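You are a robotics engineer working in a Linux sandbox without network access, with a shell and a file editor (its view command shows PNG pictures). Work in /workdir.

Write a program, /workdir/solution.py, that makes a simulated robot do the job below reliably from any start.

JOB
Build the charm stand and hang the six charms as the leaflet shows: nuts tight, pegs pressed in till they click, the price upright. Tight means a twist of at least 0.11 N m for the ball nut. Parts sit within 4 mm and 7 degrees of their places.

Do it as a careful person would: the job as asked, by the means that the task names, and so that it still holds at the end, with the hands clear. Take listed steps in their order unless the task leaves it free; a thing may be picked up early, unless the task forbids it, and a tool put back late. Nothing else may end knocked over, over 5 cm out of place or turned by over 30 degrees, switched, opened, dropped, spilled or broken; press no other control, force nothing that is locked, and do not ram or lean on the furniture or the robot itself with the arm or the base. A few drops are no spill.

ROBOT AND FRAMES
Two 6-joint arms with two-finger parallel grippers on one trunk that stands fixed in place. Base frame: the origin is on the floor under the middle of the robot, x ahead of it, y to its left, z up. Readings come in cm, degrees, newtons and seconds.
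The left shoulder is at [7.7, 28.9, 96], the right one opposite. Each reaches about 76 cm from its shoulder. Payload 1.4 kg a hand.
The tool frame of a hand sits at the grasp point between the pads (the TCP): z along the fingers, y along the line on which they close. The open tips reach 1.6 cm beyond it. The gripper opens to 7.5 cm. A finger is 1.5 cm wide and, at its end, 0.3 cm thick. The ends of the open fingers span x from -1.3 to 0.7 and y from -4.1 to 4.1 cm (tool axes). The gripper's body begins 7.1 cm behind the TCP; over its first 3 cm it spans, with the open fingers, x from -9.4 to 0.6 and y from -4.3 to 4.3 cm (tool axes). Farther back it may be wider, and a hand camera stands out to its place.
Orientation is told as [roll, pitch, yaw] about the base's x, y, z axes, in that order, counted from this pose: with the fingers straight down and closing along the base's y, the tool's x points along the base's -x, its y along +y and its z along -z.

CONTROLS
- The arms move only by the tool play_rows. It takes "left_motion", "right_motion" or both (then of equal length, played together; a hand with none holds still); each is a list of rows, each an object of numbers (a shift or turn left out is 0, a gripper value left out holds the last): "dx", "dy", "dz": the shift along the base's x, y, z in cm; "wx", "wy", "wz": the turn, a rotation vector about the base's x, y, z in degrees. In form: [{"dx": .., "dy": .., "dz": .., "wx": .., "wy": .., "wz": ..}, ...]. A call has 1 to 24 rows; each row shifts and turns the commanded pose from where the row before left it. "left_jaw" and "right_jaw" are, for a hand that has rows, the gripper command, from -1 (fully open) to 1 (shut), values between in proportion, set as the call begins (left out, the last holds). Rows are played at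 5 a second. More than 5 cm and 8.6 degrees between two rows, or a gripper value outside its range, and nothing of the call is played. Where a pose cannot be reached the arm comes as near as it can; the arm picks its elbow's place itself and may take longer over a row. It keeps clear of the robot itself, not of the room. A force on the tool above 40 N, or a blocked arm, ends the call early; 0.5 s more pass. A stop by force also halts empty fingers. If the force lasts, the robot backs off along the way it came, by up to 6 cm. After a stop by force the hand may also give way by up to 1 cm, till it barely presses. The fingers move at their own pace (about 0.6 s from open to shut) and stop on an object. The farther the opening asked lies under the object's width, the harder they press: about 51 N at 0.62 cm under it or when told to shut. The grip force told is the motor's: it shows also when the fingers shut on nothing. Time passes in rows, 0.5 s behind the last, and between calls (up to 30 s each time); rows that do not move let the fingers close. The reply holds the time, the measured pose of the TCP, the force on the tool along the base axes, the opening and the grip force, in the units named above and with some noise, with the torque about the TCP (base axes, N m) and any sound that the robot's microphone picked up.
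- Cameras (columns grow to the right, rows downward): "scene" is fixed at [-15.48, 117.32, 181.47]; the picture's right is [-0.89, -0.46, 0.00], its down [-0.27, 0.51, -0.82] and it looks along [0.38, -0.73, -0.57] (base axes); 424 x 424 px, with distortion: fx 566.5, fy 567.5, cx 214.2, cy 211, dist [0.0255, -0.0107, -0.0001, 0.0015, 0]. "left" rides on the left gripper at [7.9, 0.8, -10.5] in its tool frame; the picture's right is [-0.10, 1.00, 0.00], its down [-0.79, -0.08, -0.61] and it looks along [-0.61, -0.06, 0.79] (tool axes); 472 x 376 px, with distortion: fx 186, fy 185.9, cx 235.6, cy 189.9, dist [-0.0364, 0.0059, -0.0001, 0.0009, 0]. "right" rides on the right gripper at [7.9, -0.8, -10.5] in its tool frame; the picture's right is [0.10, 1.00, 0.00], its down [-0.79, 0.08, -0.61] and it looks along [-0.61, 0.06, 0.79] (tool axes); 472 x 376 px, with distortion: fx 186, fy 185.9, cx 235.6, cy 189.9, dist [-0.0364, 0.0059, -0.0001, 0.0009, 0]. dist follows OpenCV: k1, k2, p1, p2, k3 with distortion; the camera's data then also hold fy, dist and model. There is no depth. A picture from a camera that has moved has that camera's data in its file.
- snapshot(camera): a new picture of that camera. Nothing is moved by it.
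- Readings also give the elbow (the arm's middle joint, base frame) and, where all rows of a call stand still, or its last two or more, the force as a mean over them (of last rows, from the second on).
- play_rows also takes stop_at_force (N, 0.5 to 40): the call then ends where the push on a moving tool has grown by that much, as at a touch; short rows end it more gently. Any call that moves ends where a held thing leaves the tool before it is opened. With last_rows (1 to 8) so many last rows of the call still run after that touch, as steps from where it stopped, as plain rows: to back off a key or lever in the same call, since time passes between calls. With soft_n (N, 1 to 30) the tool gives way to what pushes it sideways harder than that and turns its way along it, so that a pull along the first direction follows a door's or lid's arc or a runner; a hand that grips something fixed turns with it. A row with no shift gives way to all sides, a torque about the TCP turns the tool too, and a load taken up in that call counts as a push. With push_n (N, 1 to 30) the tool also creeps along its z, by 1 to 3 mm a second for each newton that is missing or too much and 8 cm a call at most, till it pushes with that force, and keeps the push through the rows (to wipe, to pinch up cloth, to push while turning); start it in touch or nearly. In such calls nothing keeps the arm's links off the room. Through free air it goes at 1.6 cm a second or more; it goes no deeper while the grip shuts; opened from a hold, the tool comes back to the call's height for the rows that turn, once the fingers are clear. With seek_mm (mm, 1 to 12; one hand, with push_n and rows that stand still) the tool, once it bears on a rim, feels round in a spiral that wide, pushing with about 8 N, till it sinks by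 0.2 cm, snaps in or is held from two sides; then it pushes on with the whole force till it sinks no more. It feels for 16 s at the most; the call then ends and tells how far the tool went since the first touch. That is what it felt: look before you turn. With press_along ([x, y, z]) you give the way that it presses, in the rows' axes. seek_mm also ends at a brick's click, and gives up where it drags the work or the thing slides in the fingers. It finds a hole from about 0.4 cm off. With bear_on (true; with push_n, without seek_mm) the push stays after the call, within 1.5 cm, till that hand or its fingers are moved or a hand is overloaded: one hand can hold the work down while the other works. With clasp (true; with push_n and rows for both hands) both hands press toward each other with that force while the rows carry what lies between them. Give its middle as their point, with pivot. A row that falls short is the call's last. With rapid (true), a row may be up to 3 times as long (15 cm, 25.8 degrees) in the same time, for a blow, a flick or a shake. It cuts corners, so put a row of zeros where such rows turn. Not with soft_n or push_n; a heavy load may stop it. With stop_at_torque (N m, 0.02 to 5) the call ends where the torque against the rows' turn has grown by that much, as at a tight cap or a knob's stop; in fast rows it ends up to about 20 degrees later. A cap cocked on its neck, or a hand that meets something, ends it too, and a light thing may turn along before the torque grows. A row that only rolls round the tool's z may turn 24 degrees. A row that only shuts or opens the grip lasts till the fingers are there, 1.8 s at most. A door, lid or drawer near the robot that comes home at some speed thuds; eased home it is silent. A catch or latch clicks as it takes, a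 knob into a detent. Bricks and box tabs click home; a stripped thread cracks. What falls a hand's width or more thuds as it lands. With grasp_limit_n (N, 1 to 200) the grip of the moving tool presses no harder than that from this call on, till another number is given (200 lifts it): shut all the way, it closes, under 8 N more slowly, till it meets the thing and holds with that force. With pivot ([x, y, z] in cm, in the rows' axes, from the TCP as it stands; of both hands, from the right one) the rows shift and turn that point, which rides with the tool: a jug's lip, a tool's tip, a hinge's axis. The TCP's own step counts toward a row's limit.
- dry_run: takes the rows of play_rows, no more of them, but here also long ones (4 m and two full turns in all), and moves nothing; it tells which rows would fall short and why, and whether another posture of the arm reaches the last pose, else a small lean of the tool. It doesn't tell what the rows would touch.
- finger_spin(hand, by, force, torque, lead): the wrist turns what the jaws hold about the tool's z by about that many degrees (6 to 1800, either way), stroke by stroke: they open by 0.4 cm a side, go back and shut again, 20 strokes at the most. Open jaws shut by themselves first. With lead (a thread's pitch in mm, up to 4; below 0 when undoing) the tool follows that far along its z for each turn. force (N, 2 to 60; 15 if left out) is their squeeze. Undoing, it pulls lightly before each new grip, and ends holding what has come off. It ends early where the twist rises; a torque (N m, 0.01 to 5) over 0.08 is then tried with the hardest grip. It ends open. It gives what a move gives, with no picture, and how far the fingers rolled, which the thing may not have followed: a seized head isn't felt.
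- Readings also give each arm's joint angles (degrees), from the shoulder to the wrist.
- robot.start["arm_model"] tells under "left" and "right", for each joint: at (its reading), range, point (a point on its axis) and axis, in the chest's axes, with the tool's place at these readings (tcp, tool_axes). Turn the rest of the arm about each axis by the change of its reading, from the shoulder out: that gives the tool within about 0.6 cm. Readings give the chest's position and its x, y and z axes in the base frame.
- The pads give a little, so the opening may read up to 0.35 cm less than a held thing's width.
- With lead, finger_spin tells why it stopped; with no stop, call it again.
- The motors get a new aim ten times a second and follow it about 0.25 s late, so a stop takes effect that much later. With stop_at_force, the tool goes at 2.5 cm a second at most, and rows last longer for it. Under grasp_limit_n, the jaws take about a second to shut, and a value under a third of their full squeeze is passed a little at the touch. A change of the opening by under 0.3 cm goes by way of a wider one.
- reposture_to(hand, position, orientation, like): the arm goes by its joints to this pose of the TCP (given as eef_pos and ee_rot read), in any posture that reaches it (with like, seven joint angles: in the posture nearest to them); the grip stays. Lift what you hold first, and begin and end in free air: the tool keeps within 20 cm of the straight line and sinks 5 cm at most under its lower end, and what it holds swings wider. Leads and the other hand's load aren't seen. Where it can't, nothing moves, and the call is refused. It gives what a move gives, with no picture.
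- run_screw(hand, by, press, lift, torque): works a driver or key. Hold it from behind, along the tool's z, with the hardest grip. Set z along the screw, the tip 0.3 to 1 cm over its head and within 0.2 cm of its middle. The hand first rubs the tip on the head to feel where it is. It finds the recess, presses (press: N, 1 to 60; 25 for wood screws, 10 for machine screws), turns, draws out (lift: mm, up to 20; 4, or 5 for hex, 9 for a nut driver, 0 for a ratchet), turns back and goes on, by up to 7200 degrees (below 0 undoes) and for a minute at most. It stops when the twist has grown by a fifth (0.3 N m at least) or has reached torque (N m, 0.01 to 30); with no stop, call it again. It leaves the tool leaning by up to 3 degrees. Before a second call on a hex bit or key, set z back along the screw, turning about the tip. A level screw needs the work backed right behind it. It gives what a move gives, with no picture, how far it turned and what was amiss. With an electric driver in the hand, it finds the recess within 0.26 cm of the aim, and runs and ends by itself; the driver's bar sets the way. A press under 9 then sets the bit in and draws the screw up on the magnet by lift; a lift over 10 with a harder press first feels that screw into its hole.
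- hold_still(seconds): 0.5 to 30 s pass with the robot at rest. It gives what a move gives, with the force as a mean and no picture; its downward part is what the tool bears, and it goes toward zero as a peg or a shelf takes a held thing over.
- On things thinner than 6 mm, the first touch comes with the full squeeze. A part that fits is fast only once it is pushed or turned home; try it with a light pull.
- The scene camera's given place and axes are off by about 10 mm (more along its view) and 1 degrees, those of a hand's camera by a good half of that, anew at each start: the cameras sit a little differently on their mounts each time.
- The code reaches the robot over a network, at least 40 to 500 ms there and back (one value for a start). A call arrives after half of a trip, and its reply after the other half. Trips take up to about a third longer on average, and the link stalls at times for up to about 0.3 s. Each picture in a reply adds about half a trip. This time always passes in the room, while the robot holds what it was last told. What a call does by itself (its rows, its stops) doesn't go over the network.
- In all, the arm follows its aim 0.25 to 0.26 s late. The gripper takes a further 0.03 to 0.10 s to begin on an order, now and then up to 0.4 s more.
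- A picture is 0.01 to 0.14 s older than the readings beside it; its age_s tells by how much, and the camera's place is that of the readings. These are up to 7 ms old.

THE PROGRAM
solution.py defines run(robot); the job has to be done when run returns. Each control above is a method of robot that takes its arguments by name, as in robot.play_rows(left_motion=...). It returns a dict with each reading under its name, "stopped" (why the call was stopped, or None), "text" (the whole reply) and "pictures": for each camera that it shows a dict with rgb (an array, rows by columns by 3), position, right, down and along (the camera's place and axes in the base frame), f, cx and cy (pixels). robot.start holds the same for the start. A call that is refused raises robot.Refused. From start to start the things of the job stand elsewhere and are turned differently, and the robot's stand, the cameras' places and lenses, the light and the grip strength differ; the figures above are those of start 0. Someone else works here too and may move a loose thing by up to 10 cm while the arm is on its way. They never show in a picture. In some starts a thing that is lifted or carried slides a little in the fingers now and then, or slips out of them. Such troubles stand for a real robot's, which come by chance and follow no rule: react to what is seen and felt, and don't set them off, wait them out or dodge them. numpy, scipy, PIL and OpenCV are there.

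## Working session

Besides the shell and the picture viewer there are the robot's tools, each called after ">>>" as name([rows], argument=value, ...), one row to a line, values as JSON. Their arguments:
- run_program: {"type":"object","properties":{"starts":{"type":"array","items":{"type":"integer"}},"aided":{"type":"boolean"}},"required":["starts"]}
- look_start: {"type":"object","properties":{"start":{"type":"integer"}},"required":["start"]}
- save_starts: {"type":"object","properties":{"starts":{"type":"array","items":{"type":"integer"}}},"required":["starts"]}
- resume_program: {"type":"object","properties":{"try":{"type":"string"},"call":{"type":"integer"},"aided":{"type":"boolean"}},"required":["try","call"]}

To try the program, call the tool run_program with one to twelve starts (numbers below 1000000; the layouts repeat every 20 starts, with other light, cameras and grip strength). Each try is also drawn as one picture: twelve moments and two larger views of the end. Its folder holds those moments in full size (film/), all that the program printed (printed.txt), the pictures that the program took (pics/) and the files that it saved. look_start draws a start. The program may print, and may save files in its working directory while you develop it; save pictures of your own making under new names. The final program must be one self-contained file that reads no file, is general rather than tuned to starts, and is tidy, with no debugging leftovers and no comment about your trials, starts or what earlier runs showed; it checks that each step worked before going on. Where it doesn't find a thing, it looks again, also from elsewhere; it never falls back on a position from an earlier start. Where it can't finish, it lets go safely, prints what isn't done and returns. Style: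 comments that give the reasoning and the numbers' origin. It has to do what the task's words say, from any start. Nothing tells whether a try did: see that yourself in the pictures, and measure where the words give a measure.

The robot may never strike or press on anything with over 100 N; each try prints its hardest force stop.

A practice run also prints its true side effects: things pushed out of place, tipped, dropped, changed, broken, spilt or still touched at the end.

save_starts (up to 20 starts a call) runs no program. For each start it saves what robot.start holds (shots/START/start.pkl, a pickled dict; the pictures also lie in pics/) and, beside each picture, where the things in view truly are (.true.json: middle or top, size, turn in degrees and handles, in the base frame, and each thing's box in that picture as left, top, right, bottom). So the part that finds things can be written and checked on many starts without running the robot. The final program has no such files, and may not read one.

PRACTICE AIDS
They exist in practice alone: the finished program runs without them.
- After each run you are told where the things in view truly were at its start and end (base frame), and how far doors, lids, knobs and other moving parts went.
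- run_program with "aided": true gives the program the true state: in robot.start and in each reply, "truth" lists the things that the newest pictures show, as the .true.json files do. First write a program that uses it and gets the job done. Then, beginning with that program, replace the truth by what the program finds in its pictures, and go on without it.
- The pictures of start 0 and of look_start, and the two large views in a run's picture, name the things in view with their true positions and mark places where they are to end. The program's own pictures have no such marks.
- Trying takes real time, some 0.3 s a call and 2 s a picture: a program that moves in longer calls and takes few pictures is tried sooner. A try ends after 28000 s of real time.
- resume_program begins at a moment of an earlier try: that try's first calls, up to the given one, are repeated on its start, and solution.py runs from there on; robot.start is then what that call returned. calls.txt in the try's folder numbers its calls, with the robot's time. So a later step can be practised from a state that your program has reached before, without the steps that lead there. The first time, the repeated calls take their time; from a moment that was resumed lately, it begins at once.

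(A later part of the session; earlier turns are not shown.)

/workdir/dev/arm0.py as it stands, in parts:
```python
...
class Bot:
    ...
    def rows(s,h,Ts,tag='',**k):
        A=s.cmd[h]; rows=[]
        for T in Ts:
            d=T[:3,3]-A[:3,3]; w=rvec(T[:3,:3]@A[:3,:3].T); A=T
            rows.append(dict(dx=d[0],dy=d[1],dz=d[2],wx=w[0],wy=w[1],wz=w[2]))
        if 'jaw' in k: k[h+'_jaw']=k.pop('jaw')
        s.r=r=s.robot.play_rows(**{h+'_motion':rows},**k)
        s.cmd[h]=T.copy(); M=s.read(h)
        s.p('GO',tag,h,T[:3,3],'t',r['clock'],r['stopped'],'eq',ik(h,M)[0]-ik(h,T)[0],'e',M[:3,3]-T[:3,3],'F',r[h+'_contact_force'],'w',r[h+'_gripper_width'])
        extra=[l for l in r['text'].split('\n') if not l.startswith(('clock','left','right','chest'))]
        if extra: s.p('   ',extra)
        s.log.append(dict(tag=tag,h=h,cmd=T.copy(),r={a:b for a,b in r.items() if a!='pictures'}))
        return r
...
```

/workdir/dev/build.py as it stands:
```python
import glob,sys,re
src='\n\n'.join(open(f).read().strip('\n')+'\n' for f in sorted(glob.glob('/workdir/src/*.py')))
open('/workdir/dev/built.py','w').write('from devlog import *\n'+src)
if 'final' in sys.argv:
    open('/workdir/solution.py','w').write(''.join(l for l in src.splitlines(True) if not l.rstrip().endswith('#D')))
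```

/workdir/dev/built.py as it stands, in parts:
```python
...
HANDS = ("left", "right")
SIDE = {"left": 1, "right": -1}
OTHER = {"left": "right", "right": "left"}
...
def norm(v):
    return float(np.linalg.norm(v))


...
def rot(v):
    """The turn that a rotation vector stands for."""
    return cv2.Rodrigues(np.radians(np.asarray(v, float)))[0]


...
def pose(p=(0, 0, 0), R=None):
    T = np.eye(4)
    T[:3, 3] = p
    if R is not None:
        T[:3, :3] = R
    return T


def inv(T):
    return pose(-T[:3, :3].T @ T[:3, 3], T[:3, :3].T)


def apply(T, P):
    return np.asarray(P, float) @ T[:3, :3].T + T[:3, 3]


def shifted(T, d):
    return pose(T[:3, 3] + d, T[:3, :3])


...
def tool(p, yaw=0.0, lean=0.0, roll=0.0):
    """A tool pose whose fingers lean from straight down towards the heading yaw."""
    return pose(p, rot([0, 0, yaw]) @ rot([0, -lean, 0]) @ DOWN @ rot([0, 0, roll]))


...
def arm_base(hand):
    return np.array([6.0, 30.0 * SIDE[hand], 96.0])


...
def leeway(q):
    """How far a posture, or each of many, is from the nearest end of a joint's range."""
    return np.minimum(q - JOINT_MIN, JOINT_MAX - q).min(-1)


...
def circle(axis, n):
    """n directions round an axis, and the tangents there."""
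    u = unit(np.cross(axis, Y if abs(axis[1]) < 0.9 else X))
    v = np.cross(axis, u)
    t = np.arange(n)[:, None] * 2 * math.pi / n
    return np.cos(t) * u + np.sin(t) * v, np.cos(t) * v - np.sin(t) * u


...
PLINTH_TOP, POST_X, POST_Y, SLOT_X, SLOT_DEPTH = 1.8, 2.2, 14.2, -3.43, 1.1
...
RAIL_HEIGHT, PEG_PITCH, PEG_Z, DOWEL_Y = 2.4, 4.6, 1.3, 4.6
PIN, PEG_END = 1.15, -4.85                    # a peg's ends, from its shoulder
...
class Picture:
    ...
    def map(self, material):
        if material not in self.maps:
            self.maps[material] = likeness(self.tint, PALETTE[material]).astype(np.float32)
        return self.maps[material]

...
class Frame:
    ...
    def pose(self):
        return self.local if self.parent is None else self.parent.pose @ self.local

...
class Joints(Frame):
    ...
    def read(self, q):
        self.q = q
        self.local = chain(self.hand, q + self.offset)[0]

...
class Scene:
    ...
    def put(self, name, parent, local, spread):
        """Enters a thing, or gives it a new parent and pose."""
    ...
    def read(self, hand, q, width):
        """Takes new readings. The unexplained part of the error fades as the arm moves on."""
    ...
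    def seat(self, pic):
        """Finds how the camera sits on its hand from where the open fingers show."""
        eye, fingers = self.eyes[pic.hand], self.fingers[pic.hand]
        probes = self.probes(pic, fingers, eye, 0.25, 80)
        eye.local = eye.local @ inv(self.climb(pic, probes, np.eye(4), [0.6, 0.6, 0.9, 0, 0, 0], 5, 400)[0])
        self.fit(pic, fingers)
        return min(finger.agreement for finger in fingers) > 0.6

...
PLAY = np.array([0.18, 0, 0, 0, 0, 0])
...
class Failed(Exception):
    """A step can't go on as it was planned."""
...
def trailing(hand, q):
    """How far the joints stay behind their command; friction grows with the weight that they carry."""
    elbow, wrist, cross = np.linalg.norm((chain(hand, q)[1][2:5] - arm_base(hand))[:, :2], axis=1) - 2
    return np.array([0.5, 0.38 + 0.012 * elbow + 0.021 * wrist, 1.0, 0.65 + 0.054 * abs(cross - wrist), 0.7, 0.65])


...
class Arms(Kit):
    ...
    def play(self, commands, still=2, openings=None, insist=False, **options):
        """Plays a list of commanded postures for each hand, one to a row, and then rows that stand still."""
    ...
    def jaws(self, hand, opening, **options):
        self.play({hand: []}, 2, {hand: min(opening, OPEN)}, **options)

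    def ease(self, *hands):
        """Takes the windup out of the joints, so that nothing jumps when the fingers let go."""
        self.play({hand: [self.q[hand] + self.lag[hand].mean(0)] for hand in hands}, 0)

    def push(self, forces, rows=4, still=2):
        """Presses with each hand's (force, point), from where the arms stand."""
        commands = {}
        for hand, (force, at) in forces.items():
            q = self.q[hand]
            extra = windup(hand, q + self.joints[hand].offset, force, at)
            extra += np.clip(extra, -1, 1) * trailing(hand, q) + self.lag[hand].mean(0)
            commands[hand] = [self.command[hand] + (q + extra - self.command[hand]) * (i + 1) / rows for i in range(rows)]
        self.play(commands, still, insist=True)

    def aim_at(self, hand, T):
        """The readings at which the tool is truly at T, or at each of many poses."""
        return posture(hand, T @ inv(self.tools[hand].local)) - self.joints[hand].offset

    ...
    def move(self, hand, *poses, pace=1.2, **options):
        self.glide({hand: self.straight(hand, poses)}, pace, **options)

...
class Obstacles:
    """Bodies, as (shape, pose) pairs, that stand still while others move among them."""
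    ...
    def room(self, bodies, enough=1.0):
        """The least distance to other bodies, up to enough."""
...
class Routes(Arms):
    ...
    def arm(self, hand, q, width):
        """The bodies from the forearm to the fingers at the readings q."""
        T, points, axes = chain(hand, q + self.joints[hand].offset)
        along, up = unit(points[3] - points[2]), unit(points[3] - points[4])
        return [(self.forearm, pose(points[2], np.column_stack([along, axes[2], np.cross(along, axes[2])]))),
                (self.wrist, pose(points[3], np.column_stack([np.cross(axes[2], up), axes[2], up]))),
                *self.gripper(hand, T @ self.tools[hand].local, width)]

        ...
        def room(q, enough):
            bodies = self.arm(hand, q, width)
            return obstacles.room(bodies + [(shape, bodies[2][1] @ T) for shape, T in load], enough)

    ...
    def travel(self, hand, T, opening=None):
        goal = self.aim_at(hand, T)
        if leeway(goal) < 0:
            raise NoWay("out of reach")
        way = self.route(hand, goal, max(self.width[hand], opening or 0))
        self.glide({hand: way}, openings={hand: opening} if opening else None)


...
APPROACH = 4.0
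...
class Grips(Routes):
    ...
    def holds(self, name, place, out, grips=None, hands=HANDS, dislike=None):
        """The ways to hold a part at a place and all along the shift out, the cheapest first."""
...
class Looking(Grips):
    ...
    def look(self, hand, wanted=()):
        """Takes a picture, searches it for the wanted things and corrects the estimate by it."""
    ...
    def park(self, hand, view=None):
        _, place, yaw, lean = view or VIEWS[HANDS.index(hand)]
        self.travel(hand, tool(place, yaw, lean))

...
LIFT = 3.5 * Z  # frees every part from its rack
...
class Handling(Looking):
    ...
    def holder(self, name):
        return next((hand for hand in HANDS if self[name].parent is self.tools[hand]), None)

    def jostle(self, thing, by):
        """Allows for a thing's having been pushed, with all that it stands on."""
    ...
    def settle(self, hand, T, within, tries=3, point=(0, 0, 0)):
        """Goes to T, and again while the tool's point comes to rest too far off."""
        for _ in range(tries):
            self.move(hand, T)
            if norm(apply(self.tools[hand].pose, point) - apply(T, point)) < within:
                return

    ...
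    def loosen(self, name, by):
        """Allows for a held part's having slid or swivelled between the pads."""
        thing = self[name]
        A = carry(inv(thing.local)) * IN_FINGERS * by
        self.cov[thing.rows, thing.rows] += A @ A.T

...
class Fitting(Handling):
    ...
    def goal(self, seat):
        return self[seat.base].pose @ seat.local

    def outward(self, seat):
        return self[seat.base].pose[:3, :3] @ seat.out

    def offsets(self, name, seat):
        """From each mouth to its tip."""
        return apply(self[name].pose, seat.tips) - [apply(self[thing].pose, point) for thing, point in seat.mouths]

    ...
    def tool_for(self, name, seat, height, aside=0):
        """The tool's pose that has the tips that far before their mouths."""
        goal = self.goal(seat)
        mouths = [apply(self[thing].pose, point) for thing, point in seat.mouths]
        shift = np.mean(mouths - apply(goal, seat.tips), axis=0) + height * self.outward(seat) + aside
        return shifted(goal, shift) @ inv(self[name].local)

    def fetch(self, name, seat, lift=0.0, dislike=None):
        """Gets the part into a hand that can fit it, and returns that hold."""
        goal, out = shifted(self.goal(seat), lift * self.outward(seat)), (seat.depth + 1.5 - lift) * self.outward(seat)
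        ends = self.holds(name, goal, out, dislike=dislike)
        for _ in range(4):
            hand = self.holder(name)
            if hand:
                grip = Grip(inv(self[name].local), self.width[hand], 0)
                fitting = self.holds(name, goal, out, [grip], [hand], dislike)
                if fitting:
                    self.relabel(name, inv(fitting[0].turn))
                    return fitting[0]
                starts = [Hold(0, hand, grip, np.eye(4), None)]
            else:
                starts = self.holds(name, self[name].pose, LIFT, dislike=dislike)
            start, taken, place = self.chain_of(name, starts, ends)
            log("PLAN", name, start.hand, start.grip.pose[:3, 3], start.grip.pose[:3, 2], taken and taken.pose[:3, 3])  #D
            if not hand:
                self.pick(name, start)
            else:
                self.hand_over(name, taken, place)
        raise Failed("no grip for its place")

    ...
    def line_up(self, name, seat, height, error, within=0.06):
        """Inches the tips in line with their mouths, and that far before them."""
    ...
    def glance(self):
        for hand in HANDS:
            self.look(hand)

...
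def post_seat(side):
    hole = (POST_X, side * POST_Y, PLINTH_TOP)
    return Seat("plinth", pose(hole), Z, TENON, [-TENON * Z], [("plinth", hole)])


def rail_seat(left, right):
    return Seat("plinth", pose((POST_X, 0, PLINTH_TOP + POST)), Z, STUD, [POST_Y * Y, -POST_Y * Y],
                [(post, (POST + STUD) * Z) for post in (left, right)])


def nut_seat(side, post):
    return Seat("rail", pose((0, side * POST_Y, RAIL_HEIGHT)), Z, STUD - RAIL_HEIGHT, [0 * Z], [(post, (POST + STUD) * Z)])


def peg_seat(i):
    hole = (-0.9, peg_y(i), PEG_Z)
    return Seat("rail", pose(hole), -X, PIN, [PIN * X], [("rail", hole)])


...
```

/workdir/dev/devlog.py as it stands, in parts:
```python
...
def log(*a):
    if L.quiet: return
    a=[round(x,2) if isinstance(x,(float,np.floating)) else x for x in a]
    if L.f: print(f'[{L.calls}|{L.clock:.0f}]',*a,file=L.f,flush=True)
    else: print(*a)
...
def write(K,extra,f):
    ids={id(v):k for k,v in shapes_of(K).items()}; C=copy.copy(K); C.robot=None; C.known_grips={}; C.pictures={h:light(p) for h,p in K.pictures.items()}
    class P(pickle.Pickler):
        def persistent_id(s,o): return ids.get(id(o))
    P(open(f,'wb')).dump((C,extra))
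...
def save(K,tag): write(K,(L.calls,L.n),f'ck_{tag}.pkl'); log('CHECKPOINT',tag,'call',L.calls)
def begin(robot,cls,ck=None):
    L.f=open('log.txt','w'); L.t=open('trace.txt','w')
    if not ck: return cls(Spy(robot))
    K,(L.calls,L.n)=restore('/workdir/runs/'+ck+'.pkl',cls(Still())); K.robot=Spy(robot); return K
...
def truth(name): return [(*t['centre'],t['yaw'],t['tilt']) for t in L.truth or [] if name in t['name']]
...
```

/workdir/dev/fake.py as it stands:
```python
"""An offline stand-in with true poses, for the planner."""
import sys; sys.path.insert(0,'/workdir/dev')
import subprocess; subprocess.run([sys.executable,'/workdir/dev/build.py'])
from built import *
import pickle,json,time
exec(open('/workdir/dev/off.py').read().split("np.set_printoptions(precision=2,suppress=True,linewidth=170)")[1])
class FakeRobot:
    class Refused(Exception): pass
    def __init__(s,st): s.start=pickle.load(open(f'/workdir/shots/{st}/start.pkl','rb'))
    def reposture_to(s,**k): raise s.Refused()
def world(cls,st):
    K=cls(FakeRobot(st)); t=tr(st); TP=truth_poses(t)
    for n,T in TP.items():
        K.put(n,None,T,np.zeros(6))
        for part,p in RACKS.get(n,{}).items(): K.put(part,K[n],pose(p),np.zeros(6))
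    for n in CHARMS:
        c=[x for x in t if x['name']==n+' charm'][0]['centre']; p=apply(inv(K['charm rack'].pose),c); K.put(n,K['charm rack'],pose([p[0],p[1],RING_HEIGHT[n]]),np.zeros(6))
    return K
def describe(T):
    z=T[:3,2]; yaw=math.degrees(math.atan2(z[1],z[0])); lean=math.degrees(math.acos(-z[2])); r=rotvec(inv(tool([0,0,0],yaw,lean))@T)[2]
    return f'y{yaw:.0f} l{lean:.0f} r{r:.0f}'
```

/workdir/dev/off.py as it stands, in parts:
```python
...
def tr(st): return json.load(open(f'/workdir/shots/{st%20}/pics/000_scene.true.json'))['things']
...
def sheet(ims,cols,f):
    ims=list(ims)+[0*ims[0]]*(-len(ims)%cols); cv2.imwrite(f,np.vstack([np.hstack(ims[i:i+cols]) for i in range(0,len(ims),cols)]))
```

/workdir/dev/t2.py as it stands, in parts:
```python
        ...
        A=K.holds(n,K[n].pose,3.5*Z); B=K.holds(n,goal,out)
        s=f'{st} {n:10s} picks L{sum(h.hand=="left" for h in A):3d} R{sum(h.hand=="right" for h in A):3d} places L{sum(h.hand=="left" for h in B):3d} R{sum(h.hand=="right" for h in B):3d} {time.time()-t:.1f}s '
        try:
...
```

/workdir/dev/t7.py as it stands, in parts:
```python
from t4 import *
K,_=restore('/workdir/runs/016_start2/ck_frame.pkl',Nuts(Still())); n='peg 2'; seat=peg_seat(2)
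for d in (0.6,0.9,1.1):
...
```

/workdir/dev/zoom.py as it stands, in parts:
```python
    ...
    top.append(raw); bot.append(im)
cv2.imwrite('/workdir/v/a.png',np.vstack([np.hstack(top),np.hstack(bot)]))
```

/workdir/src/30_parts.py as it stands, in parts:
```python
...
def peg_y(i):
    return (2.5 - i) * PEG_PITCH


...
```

View /workdir/start0/pics/000_scene.png

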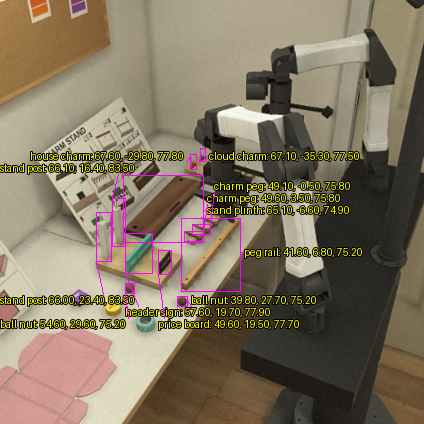

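```bash
cd /workdir; cat dev/off.py | head -40; cat > dev/t8.py <<'E'
from fake import *
for st in range(20):
    t=tr(st); f=lambda n:[(round(x['centre'][0]),round(x['centre'][1]),round(x['yaw']),round(x['tilt'])) for x in t if n in x['name']]
    print(st,'pl',f('plinth'),'rail',f('peg rail'),'price',f('price'),'hd',f('header'),'peg',f('charm peg')[2:3],'star',f('star'),'nuts',[x[:2] for x in f('nut')])
print(sorted({x['name'] for st in range(20) for x in tr(st)}))
E
cd dev; python3 t8.py
```

```text
"""Offline helpers."""
import os; os.environ['OPENBLAS_NUM_THREADS']='1'
import sys,glob,pickle,json,time
DEBUG=os.environ.get("DBG"); log=lambda *a: DEBUG and print(*a)
for f in sorted(glob.glob('/workdir/src/[1-4]*.py')): exec(compile(open(f).read(),f,'exec'))
np.set_printoptions(precision=2,suppress=True,linewidth=170)
def readT(r,h): return pose(r[h+'_eef_pos'],Rotation.from_euler('xyz',r[h+'_ee_rot'],degrees=True).as_matrix()@DOWN)
def camT(d): return pose(d['position'],Rotation.from_matrix(np.array([d['right'],d['down'],d['along']]).T).as_matrix())
def tr(st): return json.load(open(f'/workdir/shots/{st%20}/pics/000_scene.true.json'))['things']
def truth_poses(tr):
    G=lambda n:[t for t in tr if n in t['name']]
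    F=lambda t:flat(*t['centre'][:2],t['yaw']+90)
    P={'plinth':F(G('plinth')[0]),'rail':F(G('rail')[0]),'nut 0':F(G('nut')[0]),'nut 1':F(G('nut')[1])}
    p=np.array(G('price')[0]['centre']);q=np.mean([t['centre'] for t in G('post')],0)
    P['kit rack']=flat(p[0],p[1],math.degrees(math.atan2(q[1]-p[1],q[0]-p[0])))
    c=lambda n:np.array(G(n)[0]['centre']); m=np.mean([t['centre'] for t in tr if t['name'].endswith('charm')],0)
    d=c('house')+c('cloud')-c('flower')-c('tree'); P['charm rack']=flat(m[0],m[1],math.degrees(math.atan2(d[1],d[0])))
    P['peg rack']=F(G('charm peg')[0])@pose([-.34,-10.5,0])
    return P
def draw(K,pic,sc=2,extra=True):
    im=cv2.resize((pic.rgb[:,:,::-1]*255).astype(np.uint8),None,fx=sc,fy=sc,interpolation=cv2.INTER_CUBIC)
    th=list(K.things.values())+(K.fingers[pic.hand] if extra else []); m=K.marks(pic,th)
    if len(m):
        uv,n,_,_=K.linearise(pic,th,m); o,w,v=pic.match(m,uv,n,np.ones(len(m)))
        for u,k,ww,vv in zip(uv,m[:,11],w,v): cv2.circle(im,tuple(np.int32((u+.5)*sc*16-8)),11,(0,255,0) if ww>.2 else (0,0,255) if vv and k==0 else (255,128,0),-1,cv2.LINE_AA,4)
    return np.ascontiguousarray(im[::-1,::-1])
def sheet(ims,cols,f):
    ims=list(ims)+[0*ims[0]]*(-len(ims)%cols); cv2.imwrite(f,np.vstack([np.hstack(ims[i:i+cols]) for i in range(0,len(ims),cols)]))
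0 pl [(65, -7, -89, 0)] rail [(42, 7, -91, 90)] price [(50, 20, -89, 0)] hd [(58, 20, -89, 0)] peg [] star [(58, -34, -95, 0)] nuts [(40, 28), (55, 30)]
1 pl [(55, -4, -90, 0)] rail [(31, -2, -97, 90)] price [(38, 22, -90, 0)] hd [(46, 22, -90, 0)] peg [] star [(48, -33, -79, 0)] nuts [(42, 11), (44, 6)]
2 pl [(59, -5, -90, 0)] rail [(37, -8, -89, 90)] price [(50, 24, -90, 0)] hd [(58, 24, -90, 0)] peg [] star [(57, -34, -90, 0)] nuts [(39, 22), (39, 12)]
3 pl [(63, 1, -81, 0)] rail [(41, -13, -90, 90)] price [(51, 28, -83, 0)] hd [(58, 29, -83, 0)] peg [] star [(58, -32, -67, 0)] nuts [(48, 16), (42, 27)]
4 pl [(44, -39, -142, 0)] rail [(25, -23, -134, 90)] price [(51, -10, -132, 0)] hd [(57, -15, -132, 0)] peg [] star [(22, -62, -136, 0)] nuts [(52, 2), (46, -21)]
5 pl [(57, -11, 98, 0)] rail [(36, -16, -93, 90)] price [(45, 14, -85, 0)] hd [(53, 15, -85, 0)] peg [] star [(56, -41, -96, 0)] nuts [(39, 23), (67, 29)]
6 pl [(56, -6, -88, 0)] rail [(29, -12, -91, 90)] price [(43, 25, -111, 0)] hd [(50, 22, -111, 0)] peg [] star [(51, -38, -61, 0)] nuts [(35, 31), (46, 8)]
7 pl [(59, -3, -99, 0)] rail [(36, -9, -83, 90)] price [(46, 22, -82, 0)] hd [(54, 23, -82, 0)] peg [] star [(52, -39, -110, 0)] nuts [(39, 22), (37, 32)]
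8 pl [(57, -1, -101, 0)] rail [(34, -3, -82, 90)] price [(44, 25, -79, 0)] hd [(51, 27, -79, 0)] peg [] star [(52, -30, -79, 0)] nuts [(31, 22), (37, 18)]
9 pl [(61, 3, -91, 0)] rail [(37, -4, -91, 90)] price [(43, 30, -90, 0)] hd [(51, 30, -90, 0)] peg [] star [(52, -30, -90, 0)] nuts [(51, 17), (33, 36)]
10 pl [(60, -16, -99, 0)] rail [(33, -6, -94, 90)] price [(46, 9, -86, 0)] hd [(54, 10, -86, 0)] peg [] star [(51, -43, -92, 0)] nuts [(58, 20), (46, 20)]
11 pl [(63, -4, -85, 0)] rail [(38, -12, -88, 90)] price [(59, 26, -91, 0)] hd [(67, 26, -91, 0)] peg [] star [(58, -32, -97, 0)] nuts [(45, 25), (37, 15)]
12 pl [(62, 0, -93, 0)] rail [(41, 6, -84, 90)] price [(51, 25, -92, 0)] hd [(59, 25, -92, 0)] peg [] star [(55, -30, -83, 0)] nuts [(42, 26), (42, 35)]
13 pl [(56, -10, -96, 0)] rail [(31, -1, -93, 90)] price [(43, 21, -94, 0)] hd [(51, 21, -94, 0)] peg [] star [(48, -43, -111, 0)] nuts [(38, 7), (34, 23)]
14 pl [(56, -5, -89, 0)] rail [(31, -1, -94, 90)] price [(39, 23, -91, 0)] hd [(47, 23, -91, 0)] peg [] star [(48, -39, -84, 0)] nuts [(67, 22), (30, 25)]
15 pl [(66, -15, -86, 0)] rail [(38, -6, -86, 90)] price [(52, 10, -84, 0)] hd [(60, 10, -84, 0)] peg [] star [(52, -47, -77, 0)] nuts [(46, -1), (44, 18)]
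16 pl [(59, 0, -90, 0)] rail [(39, -2, -97, 90)] price [(47, 24, -90, 0)] hd [(55, 24, -90, 0)] peg [] star [(55, -32, -68, 0)] nuts [(72, 18), (52, 36)]
17 pl [(54, -9, -81, 0)] rail [(32, -13, -96, 90)] price [(47, 20, -89, 0)] hd [(55, 20, -89, 0)] peg [] star [(43, -41, -90, 0)] nuts [(31, 7), (31, 16)]
18 pl [(65, -11, -90, 0)] rail [(40, -9, -90, 90)] price [(49, 19, -82, 0)] hd [(57, 20, -82, 0)] peg [] star [(54, -41, -95, 0)] nuts [(40, 15), (46, -1)]
19 pl [(61, 1, -92, 0)] rail [(33, 10, -93, 90)] price [(47, 26, -77, 0)] hd [(55, 28, -77, 0)] peg [] star [(58, -32, -92, 0)] nuts [(40, 20), (38, 32)]
['ball nut', 'butterfly charm', 'charm peg', 'cloud charm', 'flower charm', 'header sign', 'house charm', 'peg rail', 'price board', 'stand plinth', 'stand post', 'star charm', 'tree charm']
```

```bash
cd /workdir; cat > src/85_pegs.py <<'E'
# ---------------------------------------------------------------- the pegs
# The stand slides at 1.3 N and tips at little more, so the other hand has to hold the rail
# against the push that makes a peg click.


def peg_dislike(hand, poses):
    """A peg is held with level pads and the camera below, so that it is pushed along the fingers' plates."""
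    return 8 * np.abs(poses[..., 2, 1]) + 3 * (1 - poses[..., 0, 2])


class Pegs(Nuts):
    """Presses the pegs in."""

    def backing(self, name, seat):
        """The free hand's grip above and below the rail, as near to the peg's hole as the other hand allows."""
        hand, rail = self.holder(name), self["rail"]
        other = OTHER[hand]
        presser = []
        for height in (2.5, -PIN):
            T = self.tool_for(name, seat, height)
            presser += self.arm(hand, self.aim_at(hand, T), 3.4) + [(self[name].shape, T @ self[name].local)]
        presser = Obstacles(presser)
        things = Obstacles(self.fixed + [(t.shape, t.pose) for t in self.things.values() if t not in (rail, self[name])])
        best = np.inf, None
        for aside, yaw, roll in itertools.product(np.arange(2.5, 10, 0.5), range(0, 61, 10), (90, -90)):
            G = tool((-0.1, seat.local[1, 3] + SIDE[other] * aside, RAIL_HEIGHT / 2), -SIDE[other] * yaw, 90, roll)
            steps = [self.aim_at(other, rail.pose @ G @ pose(-back * Z)) for back in (0, APPROACH)]
            cost = aside + 0.03 * yaw + 4 * max(1 - leeway(np.array(steps)).min() / 25, 0)
            # The camera has to be on the peg's side of the hand.
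            if cost < best[0] and leeway(np.array(steps)).min() > 6 and G[1, 0] * SIDE[other] < 0 and all(
                    presser.room(bodies, 2) > 1.2 and things.room(bodies) > 0.35
                    for bodies in (self.arm(other, q, RAIL_HEIGHT + 0.1) for q in steps)):
                best = cost, G
        if best[1] is None:
            raise Failed("no room to hold the rail")
        return best[1]

    def rub(self, hand, tip, size):
        """Wipes the tip over a square of that half width, by the two joints that slide smoothly."""
        q = self.q[hand]
        reach = np.degrees(size / norm((tip - arm_base(hand))[:2]))
        rest, trail = q + self.lag[hand].mean(0), trailing(hand, q)
        path = []
        for i, low in enumerate(np.linspace(-reach, reach, round(2 * size / 0.1) + 1)):
            side = (-1) ** i
            for across in (-side * reach, 0, side * reach):
                path.append(np.array([across + side * (trail[0] + PLAY[0]), low + trail[1] * (1 if i else -1), 0, 0, 0, 0]))
        path += [np.array([-side * (trail[0] + PLAY[0]), -trail[1], 0, 0, 0, 0])] * 2 + [np.zeros(6)]
        still = self.command[hand] * [0, 0, 1, 1, 1, 1] + rest * [1, 1, 0, 0, 0, 0]
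        self.play({hand: [still + step for step in path]}, 1)
E
cat > dev/t8.py <<'E'
from fake import *
for st in map(int,sys.argv[1:]):
    K=world(Pegs,st); P=K['plinth']
    if st==5: P.local=P.local@pose(R=rot([0,0,180]))
    z=np.zeros(6)
    K.put('post 0',P,post_seat(1).local,z); K.put('post 1',P,post_seat(-1).local,z); K.put('rail',P,rail_seat('post 0','post 1').local,z)
    for i,s in enumerate((1,-1)): K.put(f'nut {i}',K['rail'],nut_seat(s,'').local,z)
    K.put('price',P,pose((SLOT_X,0,.7)),z)
    for i in (0,1,2,5,4,3):
        n=f'peg {i}'; seat=peg_seat(i); t=time.time()
        ends=K.holds(n,K.goal(seat),2.6*K.outward(seat),dislike=peg_dislike); starts=K.holds(n,K[n].pose,LIFT,dislike=peg_dislike)
        d=sorted([(a.cost+b.cost,k,a,b) for k,a in enumerate(starts) for b in ends if a.hand==b.hand and a.grip is b.grip])
        s=f'{st} {n} '
        if d:
            c,_,a,b=d[0]; K.put(n,K.tools[a.hand],inv(b.turn@b.grip.pose),z)
            s+=f'{a.hand} c{c:.1f} {describe(K.goal(seat)@b.turn@b.grip.pose)} '
            try: G=K.backing(n,seat); s+=f'aside {G[1,3]-peg_y(i):.1f} {describe(G)} lee {leeway(K.aim_at(OTHER[a.hand],K["rail"].pose@G)):.0f}'
            except Failed: s+='NO BACKING'
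        else: s+=f'NO DIRECT {len(starts)} {len(ends)}'
        print(s,f'{time.time()-t:.1f}s'); K.put(n,K['rail'],seat.local,z)
E
cd dev; python3 t8.py 0 2 15 17
```

```text
0 peg 0 left c4.6 y1 l50 r0 aside -4.0 y50 l90 r90 lee 26 0.3s
0 peg 1 right c3.8 y1 l50 r-0 NO BACKING 0.4s
0 peg 2 right c3.8 y1 l50 r-0 NO BACKING 0.4s
0 peg 5 right c4.6 y1 l50 r0 NO BACKING 0.3s
0 peg 4 right c3.8 y1 l50 r0 NO BACKING 0.4s
0 peg 3 right c3.8 y1 l50 r0 NO BACKING 0.4s
2 peg 0 left c4.6 y0 l50 r0 aside -3.5 y60 l90 r90 lee 26 0.3s
2 peg 1 right c3.8 y-0 l50 r-0 NO BACKING 0.4s
2 peg 2 left c3.8 y0 l50 r0 NO BACKING 0.4s
2 peg 5 right c4.6 y0 l50 r0 NO BACKING 0.4s
2 peg 4 right c3.8 y0 l50 r0 NO BACKING 0.4s
2 peg 3 left c3.8 y0 l50 r0 NO BACKING 0.3s
15 peg 0 right c4.6 y4 l50 r0 aside 6.0 y-50 l90 r-90 lee 26 0.3s
15 peg 1 right c3.9 y4 l50 r0 NO BACKING 0.4s
15 peg 2 right c3.9 y4 l50 r0 NO BACKING 0.3s
15 peg 5 right c4.6 y4 l50 r0 NO BACKING 0.1s
15 peg 4 right c3.9 y4 l50 r-0 NO BACKING 0.2s
15 peg 3 right c3.9 y4 l50 r0 NO BACKING 0.3s
17 peg 0 left c4.6 y9 l50 r0 aside -3.5 y60 l90 r90 lee 22 0.3s
17 peg 1 left c3.9 y9 l50 r0 aside -3.5 y60 l90 r90 lee 21 0.3s
17 peg 2 left c3.9 y9 l50 r0 NO BACKING 0.3s
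17 peg 5 right c6.2 y9 l40 r-0 NO BACKING 0.4s
17 peg 4 right c4.7 y9 l50 r-0 NO BACKING 0.4s
17 peg 3 right c4.0 y9 l50 r0 NO BACKING 0.3s
```

```bash
cd /workdir; python3 - <<'E'
p='src/85_pegs.py'; s=open(p).read()
s=s.replace("if t not in (rail, self[name])])","if t is not self[name]])")
s=s.replace("np.arange(2.5, 10, 0.5), range(0, 61, 10), (90, -90)):","np.arange(2.5, 14, 0.5), range(-20, 41, 10), (90, -90)):")
s=s.replace("G = tool((-0.1, seat","G = tool((-0.7, seat")
s=s.replace("cost = aside + 0.03 * yaw +","cost = aside +")
s=s.replace(" and G[1, 0] * SIDE[other] < 0 and all("," and all(")
s=s.replace("RAIL_HEIGHT + 0.1) for q","RAIL_HEIGHT + GAP) for q")
s=s.replace("            # The camera has to be on the peg's side of the hand.\n","")
open(p,'w').write(s)
E
cd dev; python3 t8.py 0 2 15 17
```

```text
0 peg 0 left c4.6 y1 l50 r0 aside -10.5 y40 l90 r-90 lee 21 0.5s
0 peg 1 right c3.8 y1 l50 r-0 aside 11.0 y-40 l90 r-90 lee 26 0.4s
0 peg 2 right c3.8 y1 l50 r-0 NO BACKING 0.5s
0 peg 5 right c4.6 y1 l50 r0 aside 13.0 y-20 l90 r90 lee 26 0.4s
0 peg 4 right c3.8 y1 l50 r0 aside 12.0 y-40 l90 r90 lee 26 0.5s
0 peg 3 right c3.8 y1 l50 r0 aside 12.0 y-40 l90 r90 lee 23 0.4s
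2 peg 0 left c4.6 y0 l50 r0 NO BACKING 0.5s
2 peg 1 right c3.8 y-0 l50 r-0 aside 11.0 y-40 l90 r-90 lee 15 0.4s
2 peg 2 left c3.8 y0 l50 r0 NO BACKING 0.4s
2 peg 5 right c4.6 y0 l50 r0 aside 13.0 y-20 l90 r90 lee 23 0.4s
2 peg 4 right c3.8 y0 l50 r0 aside 12.0 y-40 l90 r90 lee 15 0.5s
2 peg 3 left c3.8 y0 l50 r0 NO BACKING 0.4s
15 peg 0 right c4.6 y4 l50 r0 aside 6.0 y-40 l90 r-90 lee 26 0.4s
15 peg 1 right c3.9 y4 l50 r0 aside 10.5 y-30 l90 r-90 lee 25 0.4s
15 peg 2 right c3.9 y4 l50 r0 NO BACKING 0.4s
15 peg 5 right c4.6 y4 l50 r0 aside 13.5 y-30 l90 r90 lee 13 0.2s
15 peg 4 right c3.9 y4 l50 r-0 aside 12.0 y-40 l90 r90 lee 26 0.3s
15 peg 3 right c3.9 y4 l50 r0 aside 12.0 y-40 l90 r90 lee 26 0.4s
17 peg 0 left c4.6 y9 l50 r0 NO BACKING 0.4s
17 peg 1 left c3.9 y9 l50 r0 NO BACKING 0.3s
17 peg 2 left c3.9 y9 l50 r0 NO BACKING 0.3s
17 peg 5 right c6.2 y9 l40 r-0 aside 13.0 y-20 l90 r90 lee 25 0.5s
17 peg 4 right c4.7 y9 l50 r-0 aside 13.0 y-20 l90 r90 lee 17 0.5s
17 peg 3 right c4.0 y9 l50 r0 NO BACKING 0.4s
```

```bash
cd /workdir; cat > dev/t9.py <<'E'
from fake import *
ims=[]
for st in range(20):
    K=world(Kit2:=Routes,st); im=np.full((400,320,3),255,np.uint8)
    px=lambda P:np.int32(np.column_stack([160-(P[:,1]+8)*3,380-(P[:,0]-0)*4.0*0+0-(P[:,0])*3]))
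    for n,t in K.things.items():
        P=apply(t.pose,t.shape.corners); h=cv2.convexHull(px(P)); cv2.polylines(im,[h],True,(0,0,255) if n=='plinth' else (255,0,0) if n=='rail' else (0,0,0),1)
    for hand in HANDS:
        c=px(arm_base(hand)[None])[0]; cv2.circle(im,tuple(map(int,c)),70*3,(0,160,0),1); cv2.circle(im,tuple(map(int,c)),47*3,(200,200,200),1)
    cv2.putText(im,str(st),(4,150),0,.7,(0,0,0),2); ims.append(im[125:330])
sheet(ims,4,'/workdir/v/a.png')
E
cd dev; python3 t9.py
```

```text
(no output)
```

View /workdir/v/a.png

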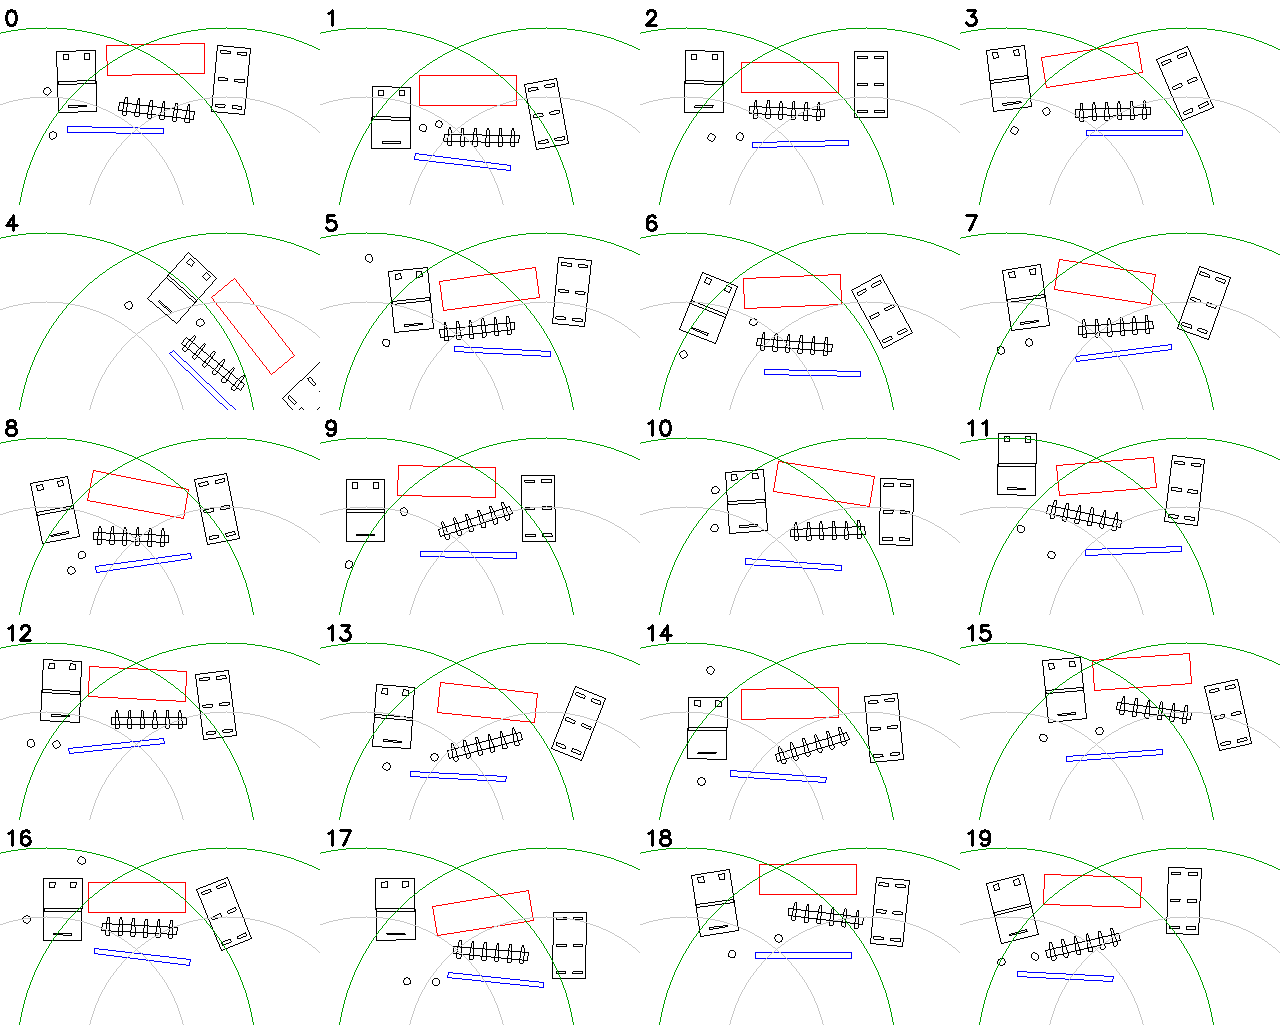

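```bash
cd /workdir; python3 - <<'E'
p='src/85_pegs.py'; s=open(p).read()
a=s.index('def peg_dislike'); b=s.index('    def rub(')
s=s[:a]+'''def peg_dislike(hand, poses):
    """A peg is held with the fingers as nearly along it as can be, and the hand tilted to its own side."""
    return 3 * (1 - poses[..., 0, 2]) + 2 * np.abs(poses[..., 2, 1] - 0.6 * SIDE[hand])


class Pegs(Nuts):
    """Presses the pegs in."""

    def hook(self, name, seat):
        """How the free hand's shut fingers lie over the rail's rear edge, as nearly behind the peg as there is room."""
        hand, rail = self.holder(name), self["rail"]
        other = OTHER[hand]
        presser = []
        for height in (1.5, -PIN):
            T = self.tool_for(name, seat, height)
            presser += self.arm(hand, self.aim_at(hand, T), 3.4) + [(self[name].shape, T @ self[name].local)]
        presser = Obstacles(presser)
        things = Obstacles(self.fixed + [(t.shape, t.pose) for t in self.things.values() if t not in (rail, self[name])])
        found = []
        for aside, yaw, lean, roll in itertools.product(np.arange(-1, 8), range(20, 71, 10), range(40, 71, 5), (-30, 0, 30)):
            edge = np.array([0.9, seat.local[1, 3] + SIDE[other] * aside, RAIL_HEIGHT])
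            G = tool(edge, -SIDE[other] * yaw, lean, SIDE[other] * roll) @ pose((-0.7, 0, 0.3))
            spare = leeway(self.aim_at(other, rail.pose @ G))
            if spare > 8:
                # The steeper the fingers cross the edge, the less they have to press down.
                slope = math.degrees(math.atan2(-G[2, 2], G[0, 2]))
                found.append((abs(aside) + 0.1 * (90 - slope) + 0.01 * abs(roll) + 4 * max(1 - spare / 25, 0), G, edge))
        for _, G, edge in sorted(found, key=lambda f: f[0]):
            bodies = self.arm(other, self.aim_at(other, rail.pose @ G), 0)
            if presser.room(bodies, 2) > 1.3 and things.room(bodies) > 0.6 and Obstacles([(rail.shape, rail.pose)]).room(bodies[:3]) > 0.9:
                return G, edge
        raise Failed("no room to back the rail")

'''+s[b:]
open(p,'w').write(s)
p='dev/t8.py'; s=open(p).read()
s=s.replace("G=K.backing(n,seat); s+=f'aside {G[1,3]-peg_y(i):.1f}","G,e=K.hook(n,seat); s+=f'aside {e[1]-peg_y(i):.1f}")
open(p,'w').write(s)
E
cd dev; python3 t8.py 2 17 0
```

```text
2 peg 0 left c6.0 y23 l56 r37 NO BACKING 0.7s
2 peg 1 left c5.2 y23 l56 r37 NO BACKING 0.8s
2 peg 2 right c5.2 y-23 l56 r-37 NO BACKING 0.8s
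2 peg 5 right c6.0 y-23 l56 r-37 NO BACKING 0.5s
2 peg 4 right c5.2 y-23 l56 r-37 NO BACKING 0.6s
2 peg 3 right c5.2 y-23 l56 r-37 NO BACKING 0.7s
17 peg 0 right c5.8 y-22 l63 r-53 NO BACKING 0.9s
17 peg 1 right c5.1 y-14 l56 r-37 NO BACKING 0.9s
17 peg 2 right c5.1 y-14 l56 r-37 NO BACKING 0.9s
17 peg 5 right c7.3 y-31 l57 r-57 NO BACKING 0.5s
17 peg 4 right c5.9 y-22 l63 r-53 NO BACKING 0.6s
17 peg 3 right c5.3 y-14 l56 r-37 NO BACKING 0.8s
0 peg 0 left c6.5 y13 l52 r19 NO BACKING 0.5s
0 peg 1 right c6.2 y1 l50 r-0 NO BACKING 0.6s
0 peg 2 right c5.7 y-11 l52 r-19 NO BACKING 0.5s
0 peg 5 right c6.0 y-22 l56 r-37 NO BACKING 0.3s
0 peg 4 right c5.2 y-22 l56 r-37 NO BACKING 0.4s
0 peg 3 right c5.2 y-22 l56 r-37 NO BACKING 0.4s
```

```bash
cd /workdir; sed -i 's/poses\[..., 2, 1\] - 0.6 \* SIDE\[hand\]/poses[..., 2, 1] + 0.8 * SIDE[hand]/' src/85_pegs.py
python3 - <<'E'
p='/workdir/src/85_pegs.py'; s=open(p).read()
s=s.replace("""            if presser.room(bodies, 2) > 1.3""","""            if os.environ.get("HK"): print(edge[1] - seat.local[1, 3], G[:3, 2], presser.room(bodies, 2), things.room(bodies), Obstacles([(rail.shape, rail.pose)]).room(bodies[:3]))  #D
            if presser.room(bodies, 2) > 1.3""")
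open(p,'w').write(s)
E
cd dev; python3 t8.py 2; HK=1 python3 t8.py 2 | awk 'NR%25==1' | head -24
```

```text
2 peg 0 left c6.3 y-36 l71 r-66 aside -2.0 y40 l55 r-0 lee 25 0.5s
2 peg 1 right c5.6 y36 l71 r66 aside -1.0 y-70 l60 r0 lee 26 0.4s
2 peg 2 right c5.6 y36 l71 r66 aside 2.0 y-40 l50 r0 lee 26 0.5s
2 peg 5 left c6.3 y-36 l71 r-66 aside -5.0 y40 l40 r30 lee 27 0.9s
2 peg 4 left c5.6 y-31 l63 r-53 aside 1.0 y70 l55 r0 lee 26 0.4s
2 peg 3 right c6.0 y23 l56 r37 aside 3.0 y-40 l55 r0 lee 28 0.5s
0.0 [ 0.3   0.81 -0.5 ] 0.4678270776069148 -0.21904823107493088 -1.1737381405781706
0.0 [ 0.58  0.69 -0.42] 0.9066552185520838 0.7202963321103059 1.0
0.0 [ 0.75  0.43 -0.5 ] 0.5367758591545622 1.0 1.0
-1.0 [ 0.28  0.77 -0.57] 0.6247965097004643 0.40659127007544815 -0.012255810789945087
-1.0 [ 0.66  0.56 -0.5 ] 0.40475275891328977 0.5733460829073816 1.0
0.0 [ 0.3  -0.81 -0.5 ] 0.46782707760689957 1.0 1.0
0.0 [ 0.38 -0.66 -0.64] 0.49653217687068296 -0.8036681204995553 0.5479168744181457
0.0 [ 0.66 -0.38 -0.64] 0.6367412666385839 1.0 1.0
2.0 [ 0.38 -0.66 -0.64] 0.9636693841982577 0.5203291047030625 0.9486168076163288
1.0 [ 0.59 -0.49 -0.64] 0.6996323496311334 1.0 1.0
0.0 [ 0.75 -0.43 -0.5 ] 0.5367758591545337 1.0 1.0
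0.0 [ 0.81 -0.3  -0.5 ] -0.1788416323161428 1.0 1.0
0.0 [ 0.49  0.41 -0.77] 0.9279617088305401 -0.08719638417322528 1.0
0.0 [ 0.56  0.32 -0.77] 0.4469521885404468 -0.39243114034574944 1.0
-1.0 [ 0.41  0.49 -0.77] 0.6493235432815254 -0.2045602127508488 1.0
0.0 [ 0.53  0.63 -0.57] 0.5393325174429606 -0.0517701116957916 1.0
-1.0 [ 0.49  0.59 -0.64] 0.6341792382670769 -0.560875828518256 1.0
-1.0 [ 0.31  0.85 -0.42] 0.7007304089608274 -0.6238335967318871 1.0
0.0 [ 0.32  0.88 -0.34] 1.103666738044882 -0.8417758072638719 1.0
-1.0 [ 0.61  0.35 -0.71] 1.1753786160467339 -0.40329145629743834 1.0
-3.0 [ 0.32  0.56 -0.77] 1.0147618298167176 -0.22060926618652132 1.0
-1.0 [ 0.63  0.53 -0.57] 0.738319162520643 -0.37816596413929204 1.0
0.0 [ 0.75  0.43 -0.5 ] 0.5367758591545622 -0.25932508040693847 1.0
-1.0 [ 0.71  0.41 -0.57] 0.7733242688644453 -0.41697248114216023 1.0
```

```bash
cd /workdir; python3 - <<'E'
p='src/50_arms.py'; s=open(p).read()
s=s.replace('''    def push(self, forces, rows=4, still=2):
        """Presses with each hand's (force, point), from where the arms stand."""
        commands = {}
        for hand, (force, at) in forces.items():
            q = self.q[hand]
''','''    def push(self, forces, postures=None, rows=4, still=2):
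        """Presses with each hand's (force, point), from the postures or else from where the arms stand."""
        commands = {}
        for hand, (force, at) in forces.items():
            q = (postures or self.q)[hand]
''')
open(p,'w').write(s)
p='src/75_fitting.py'; s=open(p).read()
s=s.replace("starts = self.holds(name, self[name].pose, LIFT, dislike=dislike)","starts = self.holds(name, self[name].pose, LIFT)")
open(p,'w').write(s)
p='src/85_pegs.py'; s=open(p).read()
s=''.join(l for l in s.splitlines(True) if 'environ' not in l)
open(p,'w').write(s)
E
python3 dev/build.py
cat > solution.py <<'E'
import sys; sys.path.insert(0,'/workdir/dev')
from built import *
def tl(K,tag,n,seat):
    pg=[t for t in truth('charm peg') if t[2]>80]
    log(tag,K.offsets(n,seat).ravel(),pg[-1:],truth('rail'),truth('plinth'),[np.array(K.robot.last[h+'_contact_force']) for h in HANDS])
def one(K,i,only):
    n=f'peg {i}'; seat=peg_seat(i)
    hold=K.fetch(n,seat,dislike=lambda h,P:peg_dislike(h,P)+(h!=only)*9); h=hold.hand; o=OTHER[h]
    G,edge=K.hook(n,seat); log('hook',edge,G[:3,2]); rail=K['rail']
    K.travel(h,K.tool_for(n,seat,2.0)); K.look(h)
    K.travel(o,shifted(rail.pose@G,2.2*Z),0.01); K.look(o)
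    K.move(h,K.tool_for(n,seat,.7)); K.glance()
    K.line_up(n,seat,.5,np.zeros((1,3))); K.glance(); K.line_up(n,seat,.5,np.zeros((1,3))); tl(K,'lined',n,seat)
    K.move(h,K.tool_for(n,seat,-.7),pace=.4,free=False); K.jostle(rail,.3); K.glance(); tl(K,'advanced',n,seat)
    if K.offsets(n,seat)[0,0]<.25:
        K.rub(h,apply(K[n].pose,PIN*X),.25); K.jostle(rail,.2); K.glance(); tl(K,'rubbed',n,seat)
    K.settle(o,rail.pose@G,.2,2); K.jostle(rail,.2); K.glance(); tl(K,'hooked',n,seat); save(K,f'hooked{i}')
    Q=dict(K.q); out=K.outward(seat); K.sounds=''
    for F in (2,4,6,9,12,16,20):
        K.push({h:(-F*out,apply(K[n].pose,PIN*X)),o:(F*out-F*Z,apply(rail.pose,edge))},Q)
        K.jostle(rail,.2); K.loosen(n,.3); K.glance(); tl(K,f'F {F}',n,seat)
        if K.sounds: log(K.sounds); break
    K.ease(h,o); K.jaws(h,3.4); K.put(n,rail,seat.local,[.1,.02,.02,0,1,1]); K.jostle(rail,.2)
    K.move(o,shifted(K.tools[o].pose,3*Z)); K.move(h,shifted(K.tools[h].pose,hold.approach)); K.glance(); tl(K,'end',n,seat)
    K.park(o); K.park(h)
@guarded
def run(robot):
    K=begin(robot,Pegs,'016_start2/ck_frame')
    one(K,1,'left'); save(K,'one'); one(K,4,'right')
E
```

```text
(no output)
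```

>>> resume_program(try="016_start2", call=141, aided=true)

```text
start 2: the program ran to its end; ended at 408 s after 139 calls; force stops 0; side effects: none; picture: runs/029_start2/film.png
truly, at the start (base frame, cm): stand plinth middle [59.2, -4.7, 74.9], turned -90.0 degrees; stand post middle [66.0, 27.4, 83.5], turned -90.0 degrees; stand post middle [66.0, 20.4, 83.5], turned -90.0 degrees; peg rail middle [37.0, -8.1, 75.2], turned -89.0 degrees; star charm middle [56.8, -34.4, 77.8], turned -90.0 degrees; flower charm middle [47.8, -28.8, 77.9], turned -90.0 degrees; cloud charm middle [65.8, -34.4, 77.5], turned -90.0 degrees; butterfly charm middle [56.8, -28.8, 77.8], turned -90.0 degrees; tree charm middle [47.8, -34.4, 77.8], turned -90.0 degrees; house charm middle [65.8, -28.8, 77.8], turned -90.0 degrees; header sign middle [57.5, 24.0, 77.9], turned -90.0 degrees; price board middle [49.5, 24.0, 77.7], turned -90.0 degrees; ball nut middle [39.2, 21.5, 75.2], turned -31.0 degrees; ball nut middle [39.4, 12.0, 75.2], turned -87.0 degrees; charm peg middle [48.5, 6.8, 75.8], turned -92.0 degrees; charm peg middle [48.3, 2.7, 75.8], turned -92.0 degrees
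truly, at the end (base frame, cm): stand plinth middle [59.1, -4.7, 74.9], turned -90.0 degrees; stand post middle [61.4, 9.5, 82.9], turned -90.0 degrees; stand post middle [61.3, -18.9, 82.9], turned 90.0 degrees; peg rail middle [61.3, -4.7, 89.5], turned -90.0 degrees; star charm middle [56.8, -34.4, 77.8], turned -90.0 degrees; flower charm middle [47.8, -28.8, 77.9], turned -90.0 degrees; cloud charm middle [65.8, -34.4, 77.5], turned -90.0 degrees; butterfly charm middle [56.8, -28.8, 77.8], turned -90.0 degrees; tree charm middle [47.8, -34.4, 77.8], turned -90.0 degrees; house charm middle [65.8, -28.8, 77.8], turned -90.0 degrees; header sign middle [57.5, 24.0, 77.9], turned -90.0 degrees; price board middle [49.5, 24.0, 77.7], turned -90.0 degrees; ball nut middle [39.2, 21.5, 75.2], turned -31.0 degrees; ball nut middle [39.4, 12.0, 75.2], turned -87.0 degrees; charm peg middle [48.5, 6.6, 75.8], turned -92.0 degrees; charm peg middle [58.6, 2.2, 89.5], turned -90.0 degrees
```

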